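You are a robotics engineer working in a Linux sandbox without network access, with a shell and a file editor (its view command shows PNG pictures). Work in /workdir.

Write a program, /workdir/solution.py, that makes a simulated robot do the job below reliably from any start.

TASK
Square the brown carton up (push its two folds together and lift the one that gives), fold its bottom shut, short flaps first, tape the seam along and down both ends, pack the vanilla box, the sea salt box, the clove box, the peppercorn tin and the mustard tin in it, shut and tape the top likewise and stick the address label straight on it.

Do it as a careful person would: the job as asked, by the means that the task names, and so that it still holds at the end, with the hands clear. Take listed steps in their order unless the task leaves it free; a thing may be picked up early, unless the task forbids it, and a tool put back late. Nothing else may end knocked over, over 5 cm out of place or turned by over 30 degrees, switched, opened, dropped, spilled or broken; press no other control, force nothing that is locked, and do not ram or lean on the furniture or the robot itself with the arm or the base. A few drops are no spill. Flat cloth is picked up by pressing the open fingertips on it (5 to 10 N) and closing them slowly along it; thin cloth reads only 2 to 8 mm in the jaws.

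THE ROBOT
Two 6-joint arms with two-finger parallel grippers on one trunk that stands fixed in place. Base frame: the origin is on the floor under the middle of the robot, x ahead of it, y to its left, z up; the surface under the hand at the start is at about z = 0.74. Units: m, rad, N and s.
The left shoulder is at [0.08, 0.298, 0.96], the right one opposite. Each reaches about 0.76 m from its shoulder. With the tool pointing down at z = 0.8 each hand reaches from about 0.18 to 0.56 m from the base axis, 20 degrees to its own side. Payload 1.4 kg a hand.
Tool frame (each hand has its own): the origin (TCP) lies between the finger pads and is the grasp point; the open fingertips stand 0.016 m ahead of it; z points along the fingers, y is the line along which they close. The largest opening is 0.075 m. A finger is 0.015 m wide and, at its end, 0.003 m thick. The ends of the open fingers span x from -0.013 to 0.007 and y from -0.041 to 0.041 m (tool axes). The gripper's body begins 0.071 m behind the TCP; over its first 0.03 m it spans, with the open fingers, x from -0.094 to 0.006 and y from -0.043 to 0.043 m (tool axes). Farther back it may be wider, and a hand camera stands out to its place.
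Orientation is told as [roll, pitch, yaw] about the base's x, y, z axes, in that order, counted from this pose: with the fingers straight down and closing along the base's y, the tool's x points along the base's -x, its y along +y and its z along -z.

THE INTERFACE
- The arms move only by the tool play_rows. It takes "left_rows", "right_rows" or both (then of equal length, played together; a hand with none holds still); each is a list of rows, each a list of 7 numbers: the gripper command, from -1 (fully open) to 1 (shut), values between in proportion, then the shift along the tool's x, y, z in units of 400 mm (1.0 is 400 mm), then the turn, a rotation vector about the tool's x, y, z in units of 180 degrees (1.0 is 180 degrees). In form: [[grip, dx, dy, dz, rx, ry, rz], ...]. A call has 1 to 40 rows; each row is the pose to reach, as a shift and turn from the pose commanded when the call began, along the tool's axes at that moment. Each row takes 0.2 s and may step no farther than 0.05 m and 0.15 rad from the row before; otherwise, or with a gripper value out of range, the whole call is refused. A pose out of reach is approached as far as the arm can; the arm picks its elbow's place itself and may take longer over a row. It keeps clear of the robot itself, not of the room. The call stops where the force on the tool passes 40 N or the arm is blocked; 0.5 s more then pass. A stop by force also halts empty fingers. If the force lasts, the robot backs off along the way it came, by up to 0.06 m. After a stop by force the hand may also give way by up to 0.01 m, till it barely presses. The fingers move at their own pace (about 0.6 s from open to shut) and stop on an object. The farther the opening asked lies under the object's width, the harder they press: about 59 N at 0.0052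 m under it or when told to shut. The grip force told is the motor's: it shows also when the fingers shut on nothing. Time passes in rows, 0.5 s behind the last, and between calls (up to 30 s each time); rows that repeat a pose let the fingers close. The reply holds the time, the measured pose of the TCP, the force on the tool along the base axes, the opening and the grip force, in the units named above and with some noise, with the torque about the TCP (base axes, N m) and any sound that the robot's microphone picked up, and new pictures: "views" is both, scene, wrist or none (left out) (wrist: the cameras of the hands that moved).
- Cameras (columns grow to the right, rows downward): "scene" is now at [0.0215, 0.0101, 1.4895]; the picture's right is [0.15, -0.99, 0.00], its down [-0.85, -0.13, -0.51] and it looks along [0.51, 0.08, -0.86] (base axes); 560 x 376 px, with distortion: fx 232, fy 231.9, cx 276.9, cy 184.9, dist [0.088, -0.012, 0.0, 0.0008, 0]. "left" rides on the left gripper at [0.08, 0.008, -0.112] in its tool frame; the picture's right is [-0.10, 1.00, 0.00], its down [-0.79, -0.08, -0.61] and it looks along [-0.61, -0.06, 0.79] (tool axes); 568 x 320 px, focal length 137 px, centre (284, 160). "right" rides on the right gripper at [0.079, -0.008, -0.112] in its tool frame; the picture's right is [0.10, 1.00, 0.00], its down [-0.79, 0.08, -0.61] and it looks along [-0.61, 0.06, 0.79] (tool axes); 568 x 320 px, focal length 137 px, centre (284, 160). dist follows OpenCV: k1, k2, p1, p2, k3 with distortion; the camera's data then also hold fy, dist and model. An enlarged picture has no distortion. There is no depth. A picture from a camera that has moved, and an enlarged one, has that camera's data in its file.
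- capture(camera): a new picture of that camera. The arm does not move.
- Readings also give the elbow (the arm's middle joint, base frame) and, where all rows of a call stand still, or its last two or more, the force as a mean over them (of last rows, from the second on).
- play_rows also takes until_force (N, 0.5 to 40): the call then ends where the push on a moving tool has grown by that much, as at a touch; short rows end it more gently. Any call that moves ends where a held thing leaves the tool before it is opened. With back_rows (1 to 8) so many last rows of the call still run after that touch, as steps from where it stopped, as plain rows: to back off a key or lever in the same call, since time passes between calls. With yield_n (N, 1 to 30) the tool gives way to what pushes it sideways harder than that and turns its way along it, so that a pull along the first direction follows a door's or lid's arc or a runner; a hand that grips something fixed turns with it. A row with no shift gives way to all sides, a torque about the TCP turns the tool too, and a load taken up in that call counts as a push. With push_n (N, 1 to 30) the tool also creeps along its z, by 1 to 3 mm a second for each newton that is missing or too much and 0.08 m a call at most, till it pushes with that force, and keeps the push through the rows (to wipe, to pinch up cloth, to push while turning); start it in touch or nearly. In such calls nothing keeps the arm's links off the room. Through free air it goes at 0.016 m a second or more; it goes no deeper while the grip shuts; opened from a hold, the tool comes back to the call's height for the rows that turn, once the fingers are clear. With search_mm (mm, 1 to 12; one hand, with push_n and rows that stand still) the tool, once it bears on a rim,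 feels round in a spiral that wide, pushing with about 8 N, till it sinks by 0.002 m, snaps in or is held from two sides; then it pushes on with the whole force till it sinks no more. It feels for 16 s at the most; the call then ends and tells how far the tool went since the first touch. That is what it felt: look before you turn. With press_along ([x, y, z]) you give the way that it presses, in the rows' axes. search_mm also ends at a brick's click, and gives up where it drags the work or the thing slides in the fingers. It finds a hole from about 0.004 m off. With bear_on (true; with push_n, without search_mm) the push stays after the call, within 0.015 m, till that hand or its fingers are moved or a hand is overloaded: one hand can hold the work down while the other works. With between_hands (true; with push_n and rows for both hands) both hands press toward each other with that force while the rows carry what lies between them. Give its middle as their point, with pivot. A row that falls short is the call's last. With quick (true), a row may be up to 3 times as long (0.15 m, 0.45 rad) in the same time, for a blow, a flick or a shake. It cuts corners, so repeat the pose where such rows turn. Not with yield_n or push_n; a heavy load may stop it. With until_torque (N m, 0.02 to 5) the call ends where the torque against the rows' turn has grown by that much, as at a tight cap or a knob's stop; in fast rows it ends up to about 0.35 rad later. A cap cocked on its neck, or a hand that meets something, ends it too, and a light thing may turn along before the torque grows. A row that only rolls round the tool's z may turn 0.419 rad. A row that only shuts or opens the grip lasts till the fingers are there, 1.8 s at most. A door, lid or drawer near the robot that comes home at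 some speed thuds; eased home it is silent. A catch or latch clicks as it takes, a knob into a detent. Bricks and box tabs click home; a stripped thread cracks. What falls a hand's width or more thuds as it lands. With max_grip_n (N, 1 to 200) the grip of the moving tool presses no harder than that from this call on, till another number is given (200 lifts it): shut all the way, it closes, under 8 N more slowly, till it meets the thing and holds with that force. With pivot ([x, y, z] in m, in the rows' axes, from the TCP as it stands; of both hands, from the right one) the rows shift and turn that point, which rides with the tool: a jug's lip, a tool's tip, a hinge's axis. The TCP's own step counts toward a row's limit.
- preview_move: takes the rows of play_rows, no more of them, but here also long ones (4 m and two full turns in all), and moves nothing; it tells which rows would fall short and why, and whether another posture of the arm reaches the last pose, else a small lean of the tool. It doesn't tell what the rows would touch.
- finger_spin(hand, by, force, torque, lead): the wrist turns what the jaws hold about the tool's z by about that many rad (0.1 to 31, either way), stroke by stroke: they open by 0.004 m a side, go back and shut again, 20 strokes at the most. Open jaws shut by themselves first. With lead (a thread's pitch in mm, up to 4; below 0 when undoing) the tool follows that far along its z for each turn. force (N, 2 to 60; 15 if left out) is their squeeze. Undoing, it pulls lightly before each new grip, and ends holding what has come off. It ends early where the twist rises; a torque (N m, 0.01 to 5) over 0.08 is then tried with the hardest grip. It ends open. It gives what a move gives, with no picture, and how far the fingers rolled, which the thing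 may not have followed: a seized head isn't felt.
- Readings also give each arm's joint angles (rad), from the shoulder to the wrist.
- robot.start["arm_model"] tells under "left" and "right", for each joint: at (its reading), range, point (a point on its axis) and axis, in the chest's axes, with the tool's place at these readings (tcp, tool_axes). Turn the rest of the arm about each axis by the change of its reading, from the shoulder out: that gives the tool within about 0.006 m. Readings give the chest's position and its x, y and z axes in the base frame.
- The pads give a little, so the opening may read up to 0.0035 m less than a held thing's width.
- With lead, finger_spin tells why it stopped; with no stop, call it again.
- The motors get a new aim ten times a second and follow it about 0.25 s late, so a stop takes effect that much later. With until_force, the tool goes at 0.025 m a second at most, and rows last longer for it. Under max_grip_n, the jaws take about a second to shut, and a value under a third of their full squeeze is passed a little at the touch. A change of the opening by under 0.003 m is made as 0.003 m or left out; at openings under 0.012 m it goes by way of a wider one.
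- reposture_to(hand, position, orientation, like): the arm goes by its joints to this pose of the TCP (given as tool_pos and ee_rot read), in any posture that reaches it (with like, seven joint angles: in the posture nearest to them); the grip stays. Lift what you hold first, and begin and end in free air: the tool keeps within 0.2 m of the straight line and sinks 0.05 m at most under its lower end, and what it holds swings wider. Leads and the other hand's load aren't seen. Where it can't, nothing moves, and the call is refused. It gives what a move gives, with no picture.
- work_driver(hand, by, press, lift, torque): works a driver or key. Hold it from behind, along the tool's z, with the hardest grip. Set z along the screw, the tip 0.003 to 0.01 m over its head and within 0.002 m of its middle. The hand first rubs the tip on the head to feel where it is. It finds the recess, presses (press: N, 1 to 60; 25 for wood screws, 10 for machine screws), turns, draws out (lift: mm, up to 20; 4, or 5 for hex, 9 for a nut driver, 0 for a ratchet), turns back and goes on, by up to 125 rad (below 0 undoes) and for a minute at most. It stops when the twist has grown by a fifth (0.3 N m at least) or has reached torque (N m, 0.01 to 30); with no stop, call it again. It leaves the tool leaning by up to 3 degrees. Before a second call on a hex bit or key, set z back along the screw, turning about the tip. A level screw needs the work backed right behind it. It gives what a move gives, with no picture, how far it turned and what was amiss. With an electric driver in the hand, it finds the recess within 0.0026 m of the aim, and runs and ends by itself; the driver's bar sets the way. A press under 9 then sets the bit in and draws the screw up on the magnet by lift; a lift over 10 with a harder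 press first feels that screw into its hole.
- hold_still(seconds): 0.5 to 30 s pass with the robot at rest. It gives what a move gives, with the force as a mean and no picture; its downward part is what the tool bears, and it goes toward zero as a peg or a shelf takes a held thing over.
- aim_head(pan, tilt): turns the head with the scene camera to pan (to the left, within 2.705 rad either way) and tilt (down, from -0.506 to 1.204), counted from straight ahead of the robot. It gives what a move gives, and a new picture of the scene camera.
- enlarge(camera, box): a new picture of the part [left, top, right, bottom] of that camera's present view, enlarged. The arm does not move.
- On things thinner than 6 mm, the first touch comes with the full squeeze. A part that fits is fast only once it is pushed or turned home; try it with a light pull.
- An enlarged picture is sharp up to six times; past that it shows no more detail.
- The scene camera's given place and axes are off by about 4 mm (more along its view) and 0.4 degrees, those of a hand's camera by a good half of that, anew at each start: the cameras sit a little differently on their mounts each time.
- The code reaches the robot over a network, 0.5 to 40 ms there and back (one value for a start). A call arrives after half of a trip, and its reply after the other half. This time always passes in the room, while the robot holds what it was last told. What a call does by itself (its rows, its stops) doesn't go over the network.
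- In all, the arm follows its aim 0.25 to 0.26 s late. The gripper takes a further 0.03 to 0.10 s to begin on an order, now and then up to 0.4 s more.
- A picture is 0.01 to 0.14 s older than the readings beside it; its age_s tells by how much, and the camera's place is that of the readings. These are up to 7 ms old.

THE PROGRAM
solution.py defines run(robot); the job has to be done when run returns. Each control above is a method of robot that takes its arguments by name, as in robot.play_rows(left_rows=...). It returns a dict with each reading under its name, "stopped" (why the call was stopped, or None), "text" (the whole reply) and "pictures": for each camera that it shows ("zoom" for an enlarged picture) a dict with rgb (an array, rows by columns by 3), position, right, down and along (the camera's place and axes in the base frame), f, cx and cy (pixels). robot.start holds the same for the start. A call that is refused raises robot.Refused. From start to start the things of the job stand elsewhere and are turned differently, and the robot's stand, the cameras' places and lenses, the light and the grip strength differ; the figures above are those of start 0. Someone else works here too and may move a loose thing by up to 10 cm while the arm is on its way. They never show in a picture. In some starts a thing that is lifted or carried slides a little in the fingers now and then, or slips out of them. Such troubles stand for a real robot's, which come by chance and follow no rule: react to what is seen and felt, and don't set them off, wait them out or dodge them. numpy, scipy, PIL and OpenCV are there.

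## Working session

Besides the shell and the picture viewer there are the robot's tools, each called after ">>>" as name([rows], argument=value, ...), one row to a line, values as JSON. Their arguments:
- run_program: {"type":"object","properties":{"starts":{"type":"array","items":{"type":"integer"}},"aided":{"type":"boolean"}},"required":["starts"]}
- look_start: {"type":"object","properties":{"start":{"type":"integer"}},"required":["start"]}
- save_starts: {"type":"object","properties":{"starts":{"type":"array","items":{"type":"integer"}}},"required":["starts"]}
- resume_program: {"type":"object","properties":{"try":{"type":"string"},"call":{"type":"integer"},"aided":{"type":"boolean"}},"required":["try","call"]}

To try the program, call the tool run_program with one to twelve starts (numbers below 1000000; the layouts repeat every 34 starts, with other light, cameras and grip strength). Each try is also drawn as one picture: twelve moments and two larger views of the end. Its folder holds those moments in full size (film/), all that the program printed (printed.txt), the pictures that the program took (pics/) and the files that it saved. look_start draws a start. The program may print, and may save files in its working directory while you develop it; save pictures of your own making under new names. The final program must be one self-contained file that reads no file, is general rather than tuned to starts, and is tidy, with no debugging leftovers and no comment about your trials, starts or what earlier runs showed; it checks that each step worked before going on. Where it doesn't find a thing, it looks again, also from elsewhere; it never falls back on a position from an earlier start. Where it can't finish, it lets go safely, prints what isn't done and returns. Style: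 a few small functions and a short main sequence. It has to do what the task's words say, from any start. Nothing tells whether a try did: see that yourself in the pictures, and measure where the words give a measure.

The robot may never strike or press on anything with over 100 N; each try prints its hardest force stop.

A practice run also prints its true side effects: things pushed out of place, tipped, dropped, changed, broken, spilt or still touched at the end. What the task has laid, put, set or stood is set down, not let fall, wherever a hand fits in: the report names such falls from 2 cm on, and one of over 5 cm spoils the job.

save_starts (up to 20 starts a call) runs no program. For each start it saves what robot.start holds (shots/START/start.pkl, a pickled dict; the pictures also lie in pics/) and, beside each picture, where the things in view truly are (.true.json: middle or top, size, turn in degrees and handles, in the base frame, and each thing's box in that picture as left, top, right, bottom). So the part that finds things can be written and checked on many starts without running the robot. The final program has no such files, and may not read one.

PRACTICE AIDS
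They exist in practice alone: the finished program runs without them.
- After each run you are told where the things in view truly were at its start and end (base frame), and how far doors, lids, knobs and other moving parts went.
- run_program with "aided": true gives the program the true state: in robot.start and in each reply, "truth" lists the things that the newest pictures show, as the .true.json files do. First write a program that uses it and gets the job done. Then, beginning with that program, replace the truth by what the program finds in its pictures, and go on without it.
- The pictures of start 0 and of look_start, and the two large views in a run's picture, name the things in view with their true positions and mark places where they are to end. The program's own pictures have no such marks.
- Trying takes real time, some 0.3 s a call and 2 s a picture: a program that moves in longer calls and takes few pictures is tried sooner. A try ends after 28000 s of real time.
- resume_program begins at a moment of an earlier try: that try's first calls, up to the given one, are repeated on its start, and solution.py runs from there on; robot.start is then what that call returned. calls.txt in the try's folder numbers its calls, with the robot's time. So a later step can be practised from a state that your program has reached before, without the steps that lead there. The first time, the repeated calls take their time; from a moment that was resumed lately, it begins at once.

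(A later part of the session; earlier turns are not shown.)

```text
truly, parts that move: brown carton left bottom flap turns from 90 (shut) to 0 (open) degrees: 0 at the start, 0 to 0 on the way, 0 at the end; brown carton front bottom flap turns from 90 (shut) to 0 (open) degrees: 0 at the start, 0 to 0.1 on the way, 0.1 at the end; brown carton left top flap turns from 90 (shut) to 0 (open) degrees: 0 at the start, 0 to 0.4 on the way, 0.3 at the end; brown carton left wall turns from 90 (shut) to 0 (open) degrees: 2 at the start, 2 to 95.3 on the way, 93.4 at the end; brown carton front top flap turns from 90 (shut) to 0 (open) degrees: 0 at the start, 0 to 0 on the way, 0 at the end; brown carton back top flap turns from 90 (shut) to 0 (open) degrees: 0 at the start, 0 to 0 on the way, 0 at the end; brown carton back wall turns from 90 (shut) to 0 (open) degrees: 178 at the start, 84.7 to 178 on the way, 86.6 at the end; brown carton back bottom flap turns from 90 (shut) to 0 (open) degrees: 0 at the start, 0 to 0.6 on the way, 0.5 at the end
#106 247s REACH left hand out of reach, approached as far as the arm can: row 3 (row 3: the arm would meet the robot's body; short by 0.
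#106 247s Trying again: a hand is out of reach
#107 248s REACH left hand out of reach, approached as far as the arm can: row 1 (row 1: the arm would meet the robot's body; short by 0.
#107 248s Trying again: a hand is out of reach
#108 249s REACH left hand out of reach, approached as far as the arm can: row 1 (row 1: the arm would meet the robot's body; short by 0.
#108 249s Trying again: a hand is out of reach
#109 250s REACH left hand out of reach, approached as far as the arm can: row 1 (row 1: the arm would meet the robot's body; short by 0.
#109 250s Trying again: a hand is out of reach
#110 250s REACH left hand out of reach, approached as far as the arm can: row 1 (row 1: the arm would meet the robot's body; short by 0.
#110 250s Stopped: a hand is out of reach. Not done: squaring the carton, shutting its bottom, taping its bottom, packing it, shutting its top, taping its top, putting the tape gun back, sticking the label on.
#111 251s REACH left hand out of reach, approached as far as the arm can: row 1 (row 1: the arm would meet the robot's body; short by 0.
#111 251s The hands are not clear: a hand is out of reach.
#111 251s END cpu 61 TRUE[0.371 0.19  0.819] y21.6 up+y tilt0 sh86.6 bot 0,0,0,? top 0,0,0,?

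start 47: the program ran to its end; ended at 630 s after 235 calls; force stops 0; side effects: none; picture: runs/057_start47/film.png
truly, at the start (base frame, m): vanilla box middle [0.44, 0.291, 0.753], turned 85.0 degrees; brown carton inside top [0.435, 0.02, 0.818], turned -90.0 degrees; sea salt box middle [0.566, 0.357, 0.76], turned 109.0 degrees; clove box middle [0.595, 0.174, 0.758], turned 155.0 degrees; peppercorn tin middle [0.312, 0.168, 0.76], turned 9.0 degrees; mustard tin middle [0.4, 0.179, 0.76], turned -134.0 degrees; address label middle [0.6, -0.325, 0.815], turned -90.0 degrees; brown carton back bottom flap middle [0.391, -0.13, 0.751], turned to 0.0 degrees (shut 90.0, open 0.0); brown carton left bottom flap middle [0.395, 0.05, 0.748], turned to 0.0 degrees (shut 90.0, open 0.0); brown carton front bottom flap middle [0.391, 0.02, 0.742], turned to 0.0 degrees (shut 90.0, open 0.0); brown carton left wall middle [0.48, 0.05, 0.748], turned to 2.0 degrees (shut 90.0, open 0.0); brown carton back wall middle [0.48, -0.13, 0.751], turned to 178.0 degrees (shut 90.0, open 0.0); brown carton left top flap middle [0.565, 0.05, 0.748], turned to 0.0 degrees (shut 90.0, open 0.0); brown carton front top flap middle [0.569, 0.02, 0.742], turned to 0.0 degrees (shut 90.0, open 0.0); brown carton back top flap middle [0.569, -0.13, 0.751], turned to 0.0 degrees (shut 90.0, open 0.0)
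truly, at the end (base frame, m): brown carton middle [0.293, 0.126, 0.866], turned -71.0 degrees; vanilla box middle [0.443, 0.293, 0.753], turned 88.0 degrees; brown carton inside top [0.366, 0.151, 0.911], turned -71.0 degrees; sea salt box middle [0.566, 0.357, 0.76], turned 109.0 degrees; clove box middle [0.369, 0.437, 0.758], turned -160.0 degrees; peppercorn tin middle [0.474, 0.465, 0.76], turned 129.0 degrees; mustard tin middle [0.333, 0.301, 0.76], turned -56.0 degrees; address label middle [0.6, -0.325, 0.815], turned -90.0 degrees; brown carton left bottom flap middle [0.343, 0.213, 0.911], turned to 92.7 degrees (shut 90.0, open 0.0); brown carton left wall middle [0.332, 0.249, 0.866], turned to 87.9 degrees (shut 90.0, open 0.0); brown carton front bottom flap middle [0.315, 0.134, 0.947], turned to 38.2 degrees (shut 90.0, open 0.0); brown carton back bottom flap middle [0.411, 0.161, 0.94], turned to 53.3 degrees (shut 90.0, open 0.0); brown carton back wall middle [0.44, 0.17, 0.866], turned to 92.1 degrees (shut 90.0, open 0.0); brown carton left top flap middle [0.332, 0.249, 0.782], turned to -0.0 degrees (shut 90.0, open 0.0); brown carton right bottom flap middle [0.39, 0.084, 0.911], turned to 92.9 degrees (shut 90.0, open 0.0); brown carton front top flap middle [0.294, 0.126, 0.778], turned to 0.9 degrees (shut 90.0, open 0.0)
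truly, parts that move: brown carton back bottom flap turns from 90 (shut) to 0 (open) degrees: 0 at the start, 0 to 90.4 on the way, 53.3 at the end; brown carton left bottom flap turns from 90 (shut) to 0 (open) degrees: 0 at the start, 0 to 152.9 on the way, 92.7 at the end; brown carton front bottom flap turns from 90 (shut) to 0 (open) degrees: 0 at the start, 0 to 90.4 on the way, 38.2 at the end; brown carton left wall turns from 90 (shut) to 0 (open) degrees: 2 at the start, 2 to 135 on the way, 87.9 at the end; brown carton back wall turns from 90 (shut) to 0 (open) degrees: 178 at the start, 45 to 178 on the way, 92.1 at the end; brown carton left top flap turns from 90 (shut) to 0 (open) degrees: 0 at the start, 0 to 0 on the way, -0 at the end; brown carton front top flap turns from 90 (shut) to 0 (open) degrees: 0 at the start, -0.7 to 5.3 on the way, 0.9 at the end; brown carton back top flap turns from 90 (shut) to 0 (open) degrees: 0 at the start, -7.6 to 1.8 on the way, -1.6 at the end
#200 548s Trying again: the tape did not stick
#232 623s Stopped: the tape does not hold the flaps down. Not done: taping its bottom, packing it, shutting its top, taping its top, putting the tape gun back, sticking the label on.
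#235 630s END cpu 58 TRUE[0.366 0.151 0.866] y18.9 up-z tilt0 sh92.1 bot 38,93,53,93 top 1,-0,?,?
```

```bash
cd /workdir; ls; ls runs | tail -30; wc src/*.py
```

```text
__pycache__
all.sh
cal_fit.pkl
cal_sets.pkl
dry.py
e1.py
e2.py
e3.py
e4.py
ed.py
kin.py
lay.py
layouts.pkl
lib0.py
lib1.py
maps.py
mk.sh
mklay.py
mont.py
old
pics
rect.py
rep.py
runs
s1.py
shots
solution.py
src
start0
t.py
t0.py
t1.py
t2.py
t3.py
t4.py
t5.py
t6.py
tab.py
vis.py
vis0.py
055_start35
055_start36
055_start41
055_start42
055_start46
055_start54
056_start44
056_start52
056_start55
056_start56
056_start57
056_start58
056_start59
056_start62
056_start63
056_start64
056_start65
056_start67
057_start34
057_start37
057_start39
057_start43
057_start47
057_start53
057_start56
057_start57
057_start58
057_start59
057_start63
057_start65
   297   1695  12845 src/a_motion.py
   143   1147   7801 src/b_space.py
   230   1630  12343 src/c_sight.py
   149    935   7017 src/d_things.py
   154    956   8567 src/e_bench.py
    88    574   4998 src/f_survey.py
   194   1440  10950 src/g_items.py
   247   2026  15078 src/h_carton.py
   135    901   7477 src/i_flaps.py
   167   1111   8975 src/j_tape.py
   115    886   6621 src/k_label.py
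    98    356   3673 src/l_main.py
   153   1353  10445 src/z_dev.py
  2170  15010 116790 total
```

```bash
cd /workdir; cat src/a_motion.py src/e_bench.py
```

```text
import copy
import itertools
import re

import cv2
import numpy as np
from scipy import ndimage
from scipy.spatial.transform import Rotation

X, Y, Z = np.eye(3)
DEG = np.pi / 180
DOWN = np.diag([-1.0, 1.0, -1.0])
OPEN, SHUT = 0.075, 0.0
TABLE = 0.74


class Failed(Exception):
    """A step that could not be done."""


class Lost(Failed):
    """A thing that is nowhere to be seen."""


class Stopped(Failed):
    """A move that the robot broke off."""


# ---------------------------------------------------------------- geometry

def vec(*values):
    return np.array(values, float)


def unit(v):
    return v / np.linalg.norm(v, axis=-1, keepdims=True)


def turn(axis, angle):
    """Rotation matrices about a unit axis, by angles in radians."""
    k = np.cross(np.eye(3), axis)
    angle = np.asarray(angle, float)[..., None, None]
    return np.eye(3) + np.sin(angle) * k + (1 - np.cos(angle)) * (k @ k)


def rx(degrees):
    return turn(X, np.multiply(degrees, DEG))


def ry(degrees):
    return turn(Y, np.multiply(degrees, DEG))


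def rz(degrees):
    return turn(Z, np.multiply(degrees, DEG))


def rotvec(R):
    return Rotation.from_matrix(R).as_rotvec()


def apply(R, v):
    return (R @ np.asarray(v, float)[..., None])[..., 0]


def grid(*axes):
    """All combinations of some values, one to a row."""
    return np.stack(np.meshgrid(*axes, indexing='ij'), -1).reshape(-1, len(axes)).astype(float)


def attitude(yaw, lean, roll=0):
    """Tool axes with the fingers leaning from straight down toward yaw, and rolled about themselves."""
    return rz(yaw) @ ry(np.negative(lean)) @ DOWN @ rz(roll)


def wrap(degrees, period=360):
    return (degrees + period / 2) % period - period / 2


# ---------------------------------------------------------------- arms

LINKS = np.array([[0.02, 0, 0], [0, 0, 0.264], [-0.06, 0, 0.245], [0, 0, 0.074], [0, 0, 0], [0.044, 0, 0.1663]])
AXES = (Z, Y, Y, Y, X, Z)
LOW = vec(-2.0, -1.53, 0.4, -1.535, -1.535, -2.059)
HIGH = vec(2.0, 2.05, 3.05, 1.535, 1.535, 2.059)
STIFFNESS = vec(80, 80, 80, 10, 10, 10)
STICTION = vec(0.008, 0.012, 0.006, 0.006, 0.005, 0.005)


def forward(base, q):
    """Tool place and axes, and the joints' places and axes, for joint angles q (..., 6)."""
    p, R, places, axes = np.broadcast_to(base, q.shape[:-1] + (3,)), np.eye(3), [], []
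    for i, (axis, link) in enumerate(zip(AXES, LINKS)):
        R = R @ turn(axis, q[..., i])
        places.append(p)
        axes.append(R @ axis)
        p = p + R @ link
    return p, R, np.stack(places, -2), np.stack(axes, -2)


def inverse(base, p, R, offset=0.0):
    """Joint angles for tool poses, and how far (rad) they stay inside their limits."""
    wrist = p - R @ LINKS[5] - base
    q1 = np.arctan2(wrist[..., 1], wrist[..., 0])
    M = turn(Z, -q1) @ R
    pitch = np.arctan2(M[..., 0, 2], M[..., 2, 2])
    r = np.hypot(wrist[..., 0], wrist[..., 1]) - LINKS[0, 0] - LINKS[3, 2] * np.sin(pitch)
    z = wrist[..., 2] - LINKS[3, 2] * np.cos(pitch)
    upper, fore = np.linalg.norm(LINKS[1:3], axis=1)
    cosine = (r * r + z * z - upper ** 2 - fore ** 2) / (2 * upper * fore)
    elbow = np.arccos(np.clip(cosine, -1, 1))
    q2 = np.arctan2(r, z) - np.arctan2(fore * np.sin(elbow), upper + fore * np.cos(elbow))
    q3 = elbow - np.arctan2(LINKS[2, 0], LINKS[2, 2])
    q4 = wrap(pitch - q2 - q3, 2 * np.pi)
    q5 = np.arcsin(np.clip(-M[..., 1, 2], -1, 1))
    q = np.stack([q1, q2, q3, q4, q5, np.arctan2(M[..., 1, 0], M[..., 1, 1])], -1)
    return q, np.minimum(np.minimum(q - offset - LOW, HIGH - q + offset).min(-1), 3 * (1 - cosine) - 0.04)


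class Hand:
    """One arm: where it is, where it is meant to be, and the command that makes up for its softness."""

    def __init__(self, side, reading):
        self.side, self.sign = side, 1 if side == 'left' else -1
        self.base = self.seat = vec(0.06, 0.3 * self.sign, 0.96)
        self.offset = np.zeros(6)
        self.tip, self.push, self.opening = np.zeros(3), np.zeros(3), OPEN
        self.mass, self.centre, self.load = 0.0, np.zeros(3), np.zeros((0, 4))
        self.bias, self.heading = np.zeros(6), np.zeros(6)
        self.read(reading)
        self.goal = self.command = self.q

    def read(self, reading):
        R = Rotation.from_euler('xyz', reading[self.side + '_ee_rot']).as_matrix() @ DOWN
        self.q = inverse(self.seat, np.array(reading[self.side + '_tool_pos']), R)[0] + self.offset
        self.width = reading[self.side + '_width']

    def correct(self, shift, offset):
        """Take into account how far the arm's base and joints truly lie from their readings."""
        self.q, self.goal, self.command = (q + offset - self.offset for q in (self.q, self.goal, self.command))
        self.base, self.offset = self.seat + shift, offset

    def told(self, q):
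        """The tool's pose as the robot reads it."""
        return forward(self.seat, q - self.offset)[:2]

    def pose(self, q=None):
        """Place of the working point (tip), and the tool's axes."""
        p, R = forward(self.base, self.q if q is None else q)[:2]
        return p + R @ self.tip, R

    def solve(self, p, R):
        return inverse(self.base, p - R @ self.tip, R, self.offset)

    def give(self, q, point, force):
        """How far a force at a point of the tool bends the joints."""
        p, R, places, axes = forward(self.base, q)
        return apply(np.cross(axes, (p + R @ point)[..., None, :] - places), force) / STIFFNESS

    def aim(self, q, push, heading):
        """The command under which the arm rests at q and pushes with that force."""
        lead = self.give(q, self.centre, 9.81 * self.mass * Z) + self.give(q, self.tip, push)
        return np.clip(q + lead + self.bias + 0.7 * STICTION * heading, LOW + self.offset + 0.005, HIGH + self.offset - 0.005)

    def lag(self):
        """How far the tip is from where it is meant to be."""
        return np.linalg.norm(self.pose(self.goal)[0] - self.pose()[0])


def way(p=None, R=None, **more):
    """A waypoint: tip place p and axes R, or joint angles q; opening, push (N) and rows are optional."""
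    return dict(p=p, R=R, **more)


class Body:
    """Moves the two hands through waypoints."""

    def __init__(self, robot):
        self.robot, self.heard = robot, ''
        self.left, self.right = self.hands = Hand('left', robot.start), Hand('right', robot.start)

    def note(self, reply):
        for hand in self.hands:
            hand.read(reply)
        self.heard += reply['text'] + '\n'
        return reply

    def sounds(self):
        return ' '.join(line for line in self.heard.splitlines() if line.startswith('heard'))

    def wait(self, seconds):
        for passed in range(0, seconds, 30):
            self.note(self.robot.hold_still(seconds=min(30, seconds - passed)))

    def steps(self, hand, start, point, count):
        """Joint angles, pushes and openings on the way from one state to a waypoint."""
        q0, push0, opening = start
        t = np.arange(1, count + 1)[:, None] / count
        if 'q' in point:
            q = q0 + t * (point['q'] - q0)
        else:
            (p0, R0), (p1, R1) = hand.pose(q0), self.end(hand, q0, point)
            q, margin = hand.solve(p0 + t * (p1 - p0), Rotation.from_rotvec(t * rotvec(R1 @ R0.T)).as_matrix() @ R0)
            if margin.min() < -0.02:
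                raise Failed('the %s hand cannot reach %s' % (hand.side, p1.round(3)))
        pushes = push0 + t * (np.asarray(point.get('push', push0)) - push0)
        return [(a, b, point.get('opening', opening)) for a, b in zip(q, pushes)]

    @staticmethod
    def end(hand, q0, point):
        p, R = hand.pose(point.get('q', q0))
        return (p if point['p'] is None else np.asarray(point['p'], float)), (R if point['R'] is None else point['R'])

    def rows_needed(self, hand, start, point, speed):
        (p0, R0), (p1, R1) = hand.pose(start[0]), self.end(hand, start[0], point)
        swing = np.abs(point['q'] - start[0]).max() if 'q' in point else 0
        angle = max(swing, np.linalg.norm(rotvec(R1 @ R0.T)))
        change = np.linalg.norm(point.get('push', start[1]) - start[1])
        rows = max(np.linalg.norm(p1 - p0) / (0.2 * speed), angle / min(0.12, 0.05 + speed), change / 3)
        return max(int(np.ceil(rows - 1e-6)), point.get('rows', 1))

    def move(self, routes, speed=0.2, **options):
        """Take each hand through its waypoints, in step with the other."""
        routes = {h: r if isinstance(r, list) else [r] for h, r in routes.items()}
        states = {h: [(h.goal, h.push, h.opening)] for h in routes}
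        for i in range(max(map(len, routes.values()))):
            points = {h: r[i] if i < len(r) else way() for h, r in routes.items()}
            count = max(self.rows_needed(h, states[h][-1], points[h], speed) for h in routes)
            for h in routes:
                states[h] += self.steps(h, states[h][-1], points[h], count)
        frames = [{h: (h.command, h.heading, *states[h][0]) for h in routes}]
        for i in range(1, len(next(iter(states.values())))):
            frame = {}
            for h in routes:
                q, push, opening = states[h][i]
                heading = np.clip(frames[-1][h][1] + (q - states[h][i - 1][0]) / 0.006, -1, 1)
                frame[h] = (h.aim(q, push, heading), heading, q, push, opening)
            frames += self.fill(frames[-1], frame)
        self.play(frames[1:], **options)

    @staticmethod
    def fill(before, after):
        """The frames that lead to the next one within the step limits of a row."""
        count = 1
        for h in after:
            (p0, R0), (p1, R1) = h.told(before[h][0]), h.told(after[h][0])
            count = max(count, int(max(np.linalg.norm(p1 - p0) / 0.046, np.linalg.norm(rotvec(R1 @ R0.T)) / 0.135)) + 1)
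        return [{h: (before[h][0] + (after[h][0] - before[h][0]) * k / count, *after[h][1:]) for h in after}
                for k in range(1, count + 1)]

    def send(self, frames, **options):
        """Play as many frames as fit in one call; gives the reply and how many were played."""
        rows = {}
        for h in frames[0]:
            (p0, R0), (p, R) = h.told(h.command), h.told(np.array([f[h][0] for f in frames]))
            grip = [1 - 2 * min(f[h][4], OPEN) / OPEN for f in frames]
            rows[h.side + '_rows'] = np.column_stack([grip, (p - p0) @ R0 / 0.4, rotvec(R0.T @ R) / np.pi])
        far = np.any([(np.abs(r[:, 1:4]).max(1) > 0.98) | (np.linalg.norm(r[:, 4:], axis=1) > 0.9) for r in rows.values()], 0)
        count = int(np.argmax(far)) if far.any() else len(far)
        reply = self.note(self.robot.play_rows(**{name: r[:count].tolist() for name, r in rows.items()}, **options))
        row = re.search(r'in row (\d+)', reply['stopped'] or '')
        return reply, min(int(row[1]), count) if row else count

    def play(self, frames, stalls=2, **options):
        """Play frames. A stop ends them, unless the arm only stalled and both hands are on their course."""
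        while frames:
            reply, count = self.send(frames[:40], **options)
            for h, state in frames[count - 1].items():
                h.command, h.heading, h.goal, h.push, h.opening = state
            frames, stopped = frames[count:], reply['stopped'] or ''
            meant = {h: (h.command, h.heading, h.goal, h.push, h.opening) for h in self.hands if stopped or h.side + ' hand out of reach' in reply['text']}
            stalled = stalls and 'blocked;' in stopped and max(h.lag() for h in meant) < 0.03
            for h in meant:
                h.command, h.goal, h.push = h.q, h.q, np.zeros(3)
            if stalled:
                self.play(self.fill({h: (h.q,) for h in meant}, meant), stalls - 1)
            elif meant:
                raise Stopped(stopped or 'a hand is out of reach')

    def settle(self, *hands):
        """In free air: learn how far the joints rest off their aim, and go to the aim once more."""
        routes = {}
        for h in hands:
            h.bias = h.bias + h.command - h.aim(h.q, h.push, h.heading)
            routes[h], h.goal = way(q=h.goal, rows=2), h.q
        self.move(routes)

    def track(self, routes, most=6.0, free=np.eye(3), give_up=1.0):
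        """Like move, but after each waypoint push harder, by `most` N at the most, toward where a hand lags."""
        extra = {h: np.zeros(3) for h in routes}
        for points in zip(*routes.values()):
            self.move({h: dict(point, push=point['push'] + extra[h]) for h, point in zip(routes, points)}, 0.08)
            for h in routes:
                if h.lag() > give_up:
                    raise Failed('the %s hand is held up' % h.side)
                extra[h] = extra[h] + 160 * free @ (h.pose(h.goal)[0] - h.pose()[0])
                extra[h] *= min(1, most / (np.linalg.norm(extra[h]) + 1e-9))


# ---------------------------------------------------------------- the robot at its bench

DECK = [prism(block(vec(0, 0, 0.7), np.eye(3), (0.34, 0.9, 0.39)))]


class Bench(Body):
    """The robot with its cameras, and what it knows of the table."""

    def __init__(self, robot):
        super().__init__(robot)
        self.carton, self.items, self.gun, self.label, self.leaflet = Carton(), items(), tape_gun(), label_on_feeder(), leaflet()
        self.errors = {camera: np.zeros(6) for camera in ('scene', 'left', 'right')}
        self.eyes = {h.side: View(robot.start['pictures'][h.side]).carried(h.told(h.q), (np.zeros(3), np.eye(3))) for h in self.hands}
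        self.scene, self.cast, self.packed, self.held = None, 1.0, [], {}
        self.low, self.high = vec(0.19, -0.8), vec(0.9, 0.8)
        self.site = self.slant = self.gun_home = self.gun_rest = None

    def things(self, *but):
        return [t for t in (self.leaflet, self.carton, self.gun, self.label, *self.items) if t.place is not None and t not in but]

    def boxes(self, *but):
        """The table and what is on it, as obstacles."""
        return [upright(0.6, 0, (1.2, 2, 0.1), TABLE - 0.104)] + [box for thing in self.things(*but) for box in thing.boxes()]

    def inside(self, points):
        """How far points lie inside the edges of the table."""
        return np.minimum(points[..., :2] - self.low, self.high - points[..., :2]).min(-1)

    def travel(self, hand, point, boxes=None, speed=0.25):
        """Bring a hand through free air to a waypoint."""
        target, margin = (point['q'], 0) if 'q' in point else hand.solve(point['p'], point['R'])
        if margin < -0.01:
            raise Failed('the %s hand cannot reach %s' % (hand.side, point['p'].round(3)))
        opening = point.get('opening', hand.opening)
        boxes = (self.boxes() if boxes is None else boxes) + arm_boxes(self.hands[hand is self.left]) + TRUNK
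        for last in (False, True):
            path = route(hand, target, boxes, max(opening, hand.opening))
            try:
                return self.move({hand: [way(q=q, opening=opening, push=np.zeros(3)) for q in path]}, speed)
            except Stopped:
                if last or len(hand.load):
                    raise

    def approach(self, points, boxes=None):
        """Bring hands to waypoints, one after the other, and exactly there."""
        for hand, point in points.items():
            self.travel(hand, point, boxes)
        self.settle(*points)

    def park(self, *hands, wide=False):
        """Take hands to their own sides, out of the view of the carton or, if wide, of the whole table."""
        for hand in hands or self.hands:
            hand.tip = np.zeros(3)
            place = vec(0.25, 0.45 * hand.sign, 1.1) if wide else vec(0.32, 0.31 * hand.sign, 1.04)
            if np.linalg.norm(hand.pose(hand.goal)[0] - place) > 0.02:
                self.travel(hand, way(place, attitude(hand.sign * (30 if wide else -15), 45)))

    def unhidden(self, view):
        """A view without what the robot itself hides."""
        for hand in self.hands:
            centres, radii = arm_spheres(hand, hand.q, hand.width)
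            apart = np.linalg.norm(centres - view.place, axis=1) > radii + 0.06
            apart[len(radii) - 8 - len(hand.load):-8] = False
            view = view.behind(centres[apart], radii[apart] + 0.006)
        return view.without(DECK)

    def zoom(self, points):
        """An enlarged scene picture that holds these points."""
        pixels, size = self.scene.moved(self.errors['scene']).project(points.reshape(-1, 3)), vec(*self.scene.free.shape[::-1])
        low, high = np.nanmin(pixels, 0), np.nanmax(pixels, 0)
        half = size * np.clip(((high - low) / size).max(), 1 / 6, 1) / 2
        middle = np.clip((low + high) / 2, half, size - half)
        reply = self.robot.enlarge(camera='scene', box=np.concatenate([middle - half, middle + half]).round().astype(int).tolist())
        return self.unhidden(View(reply['pictures']['zoom'], self.cast).moved(self.errors['scene']))

    def close_up(self, thing, margin=0.04):
        """An enlarged scene picture of a thing alone."""
        corners = np.vstack([solid.reshape(-1, 3) for solid in thing.outline()])
        return self.alone(self.zoom(corners[:, None] + margin * grid((-1, 1), (-1, 1), [0])), thing)

    def glance(self, hand):
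        """A picture from a hand's camera."""
        view = View(self.robot.capture(camera=hand.side)['pictures'][hand.side], self.cast)
        return self.unhidden(view.carried(hand.told(hand.q), forward(hand.base, hand.q)[:2]).moved(self.errors[hand.side]))

    def alone(self, view, thing):
        """A view without the other things."""
        return view.without([solid for other in self.things(thing, *self.packed) for solid in other.outline()], 1)

    def views(self, side):
        """Views of the table: its half on one side, the other half, all of it, and what the hands see."""
        self.park(*[hand for hand in self.hands if not hand.push.any() and not len(hand.load)], wide=True)
        for xs, ys in [((0.2, 0.78), (-0.17, 0.62)), ((0.22, 0.85), (-0.68, -0.02))][::side] + [((0.18, 0.95), (-0.7, 0.7))]:
            yield self.zoom(grid(xs, ys, [0.76]))
        for hand in self.hands[::side]:
            if not hand.push.any() and not len(hand.load):
                self.travel(hand, way(vec(0.42, 0.28 * hand.sign, 1.04), attitude(0, 50)))
                view = self.glance(hand)
                self.park(hand, wide=True)
                yield view

    def seek(self, things, side):
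        """Look over the table for some things, beginning on one side (1 is left), till each is found."""
        sure = {thing: 0.0 for thing in things}
        for count, view in enumerate(self.views(side)):
            for thing in things:
                place, quality = thing.find(self.alone(view, thing), self.low, self.high) if sure[thing] < 0.55 else (None, 0)
                if quality > max(sure[thing], thing.least):
                    thing.place, sure[thing] = place, quality
            if min(sure.values()) > (0 if count else 0.55):
                return
        raise Lost('cannot find the ' + ' and the '.join(thing.name for thing in things if not sure[thing]))

    def sight(self, hand, thing):
        """Place a thing exactly with a hand's camera, and tell whether it is where it was thought to be."""
        view = self.alone(self.glance(hand), thing)
        image = thing.image(view, thing.place)
        place, met = thing.fit(view, image, thing.place)
        there = (met > 0.4 or met > 0.15 and view.contrast(image, thing.solids(place)) > 0.45) and np.linalg.norm(place[:2] - thing.place[:2]) < 0.02
        if there:
            thing.place = place
        return there

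    @staticmethod
    def measure_carton(view, carton, shear, flaps):
        """Fit a carton to a view, with its shear and high flaps free by so many degrees; gives it and how well it fits."""
        shaped = lambda n: carton.but(place=n[:3], shear=n[3], low=n[4:8], high=n[8:])
        model = lambda n: [(view, shaped(n).solids())]
        guess = np.concatenate([carton.place, [carton.shear], carton.low, carton.high])
        spread = np.concatenate([(0.02, 0.02, 10, shear), np.where((carton.low > 60) | (carton.shear > 170), 0.01, 2.5), np.full(4, flaps)])
        rough, _ = match(model, [carton.image(view, carton.place)], guess, spread, (0.03, 0.025, 0.02, 0.012, 0.008))
        numbers, met = match(model, [np.sqrt(np.maximum(warmth(view), 0.01))], guess, spread, (0.005, 0.004, 0.004), rough)
        return shaped(numbers), met[0]

    def see_carton(self, shear=None, flaps=4.0, doubts=()):
        """Take the hands away and look where the carton is and how it is bent; doubts are other angles that its high flaps may have."""
        def look():
            view = self.close_up(carton)
            fits = [self.measure_carton(view, carton.but(high=high), shear or (1.5 if carton.braced() else 8), flaps) for high in (carton.high, *doubts)]
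            return max(fits, key=lambda fit: fit[1])

        self.park()
        carton = self.carton
        measured, met = look()
        if met < 0.6:
            carton.yaws = carton.place[2] + np.arange(-48, 49, 6)
            self.seek([carton], 1)
            measured, met = look()
        if met < 0.55:
            raise Failed('the carton does not look as it should')
        carton.place, carton.shear, carton.high = measured.place, measured.shear, measured.high
        return carton
```

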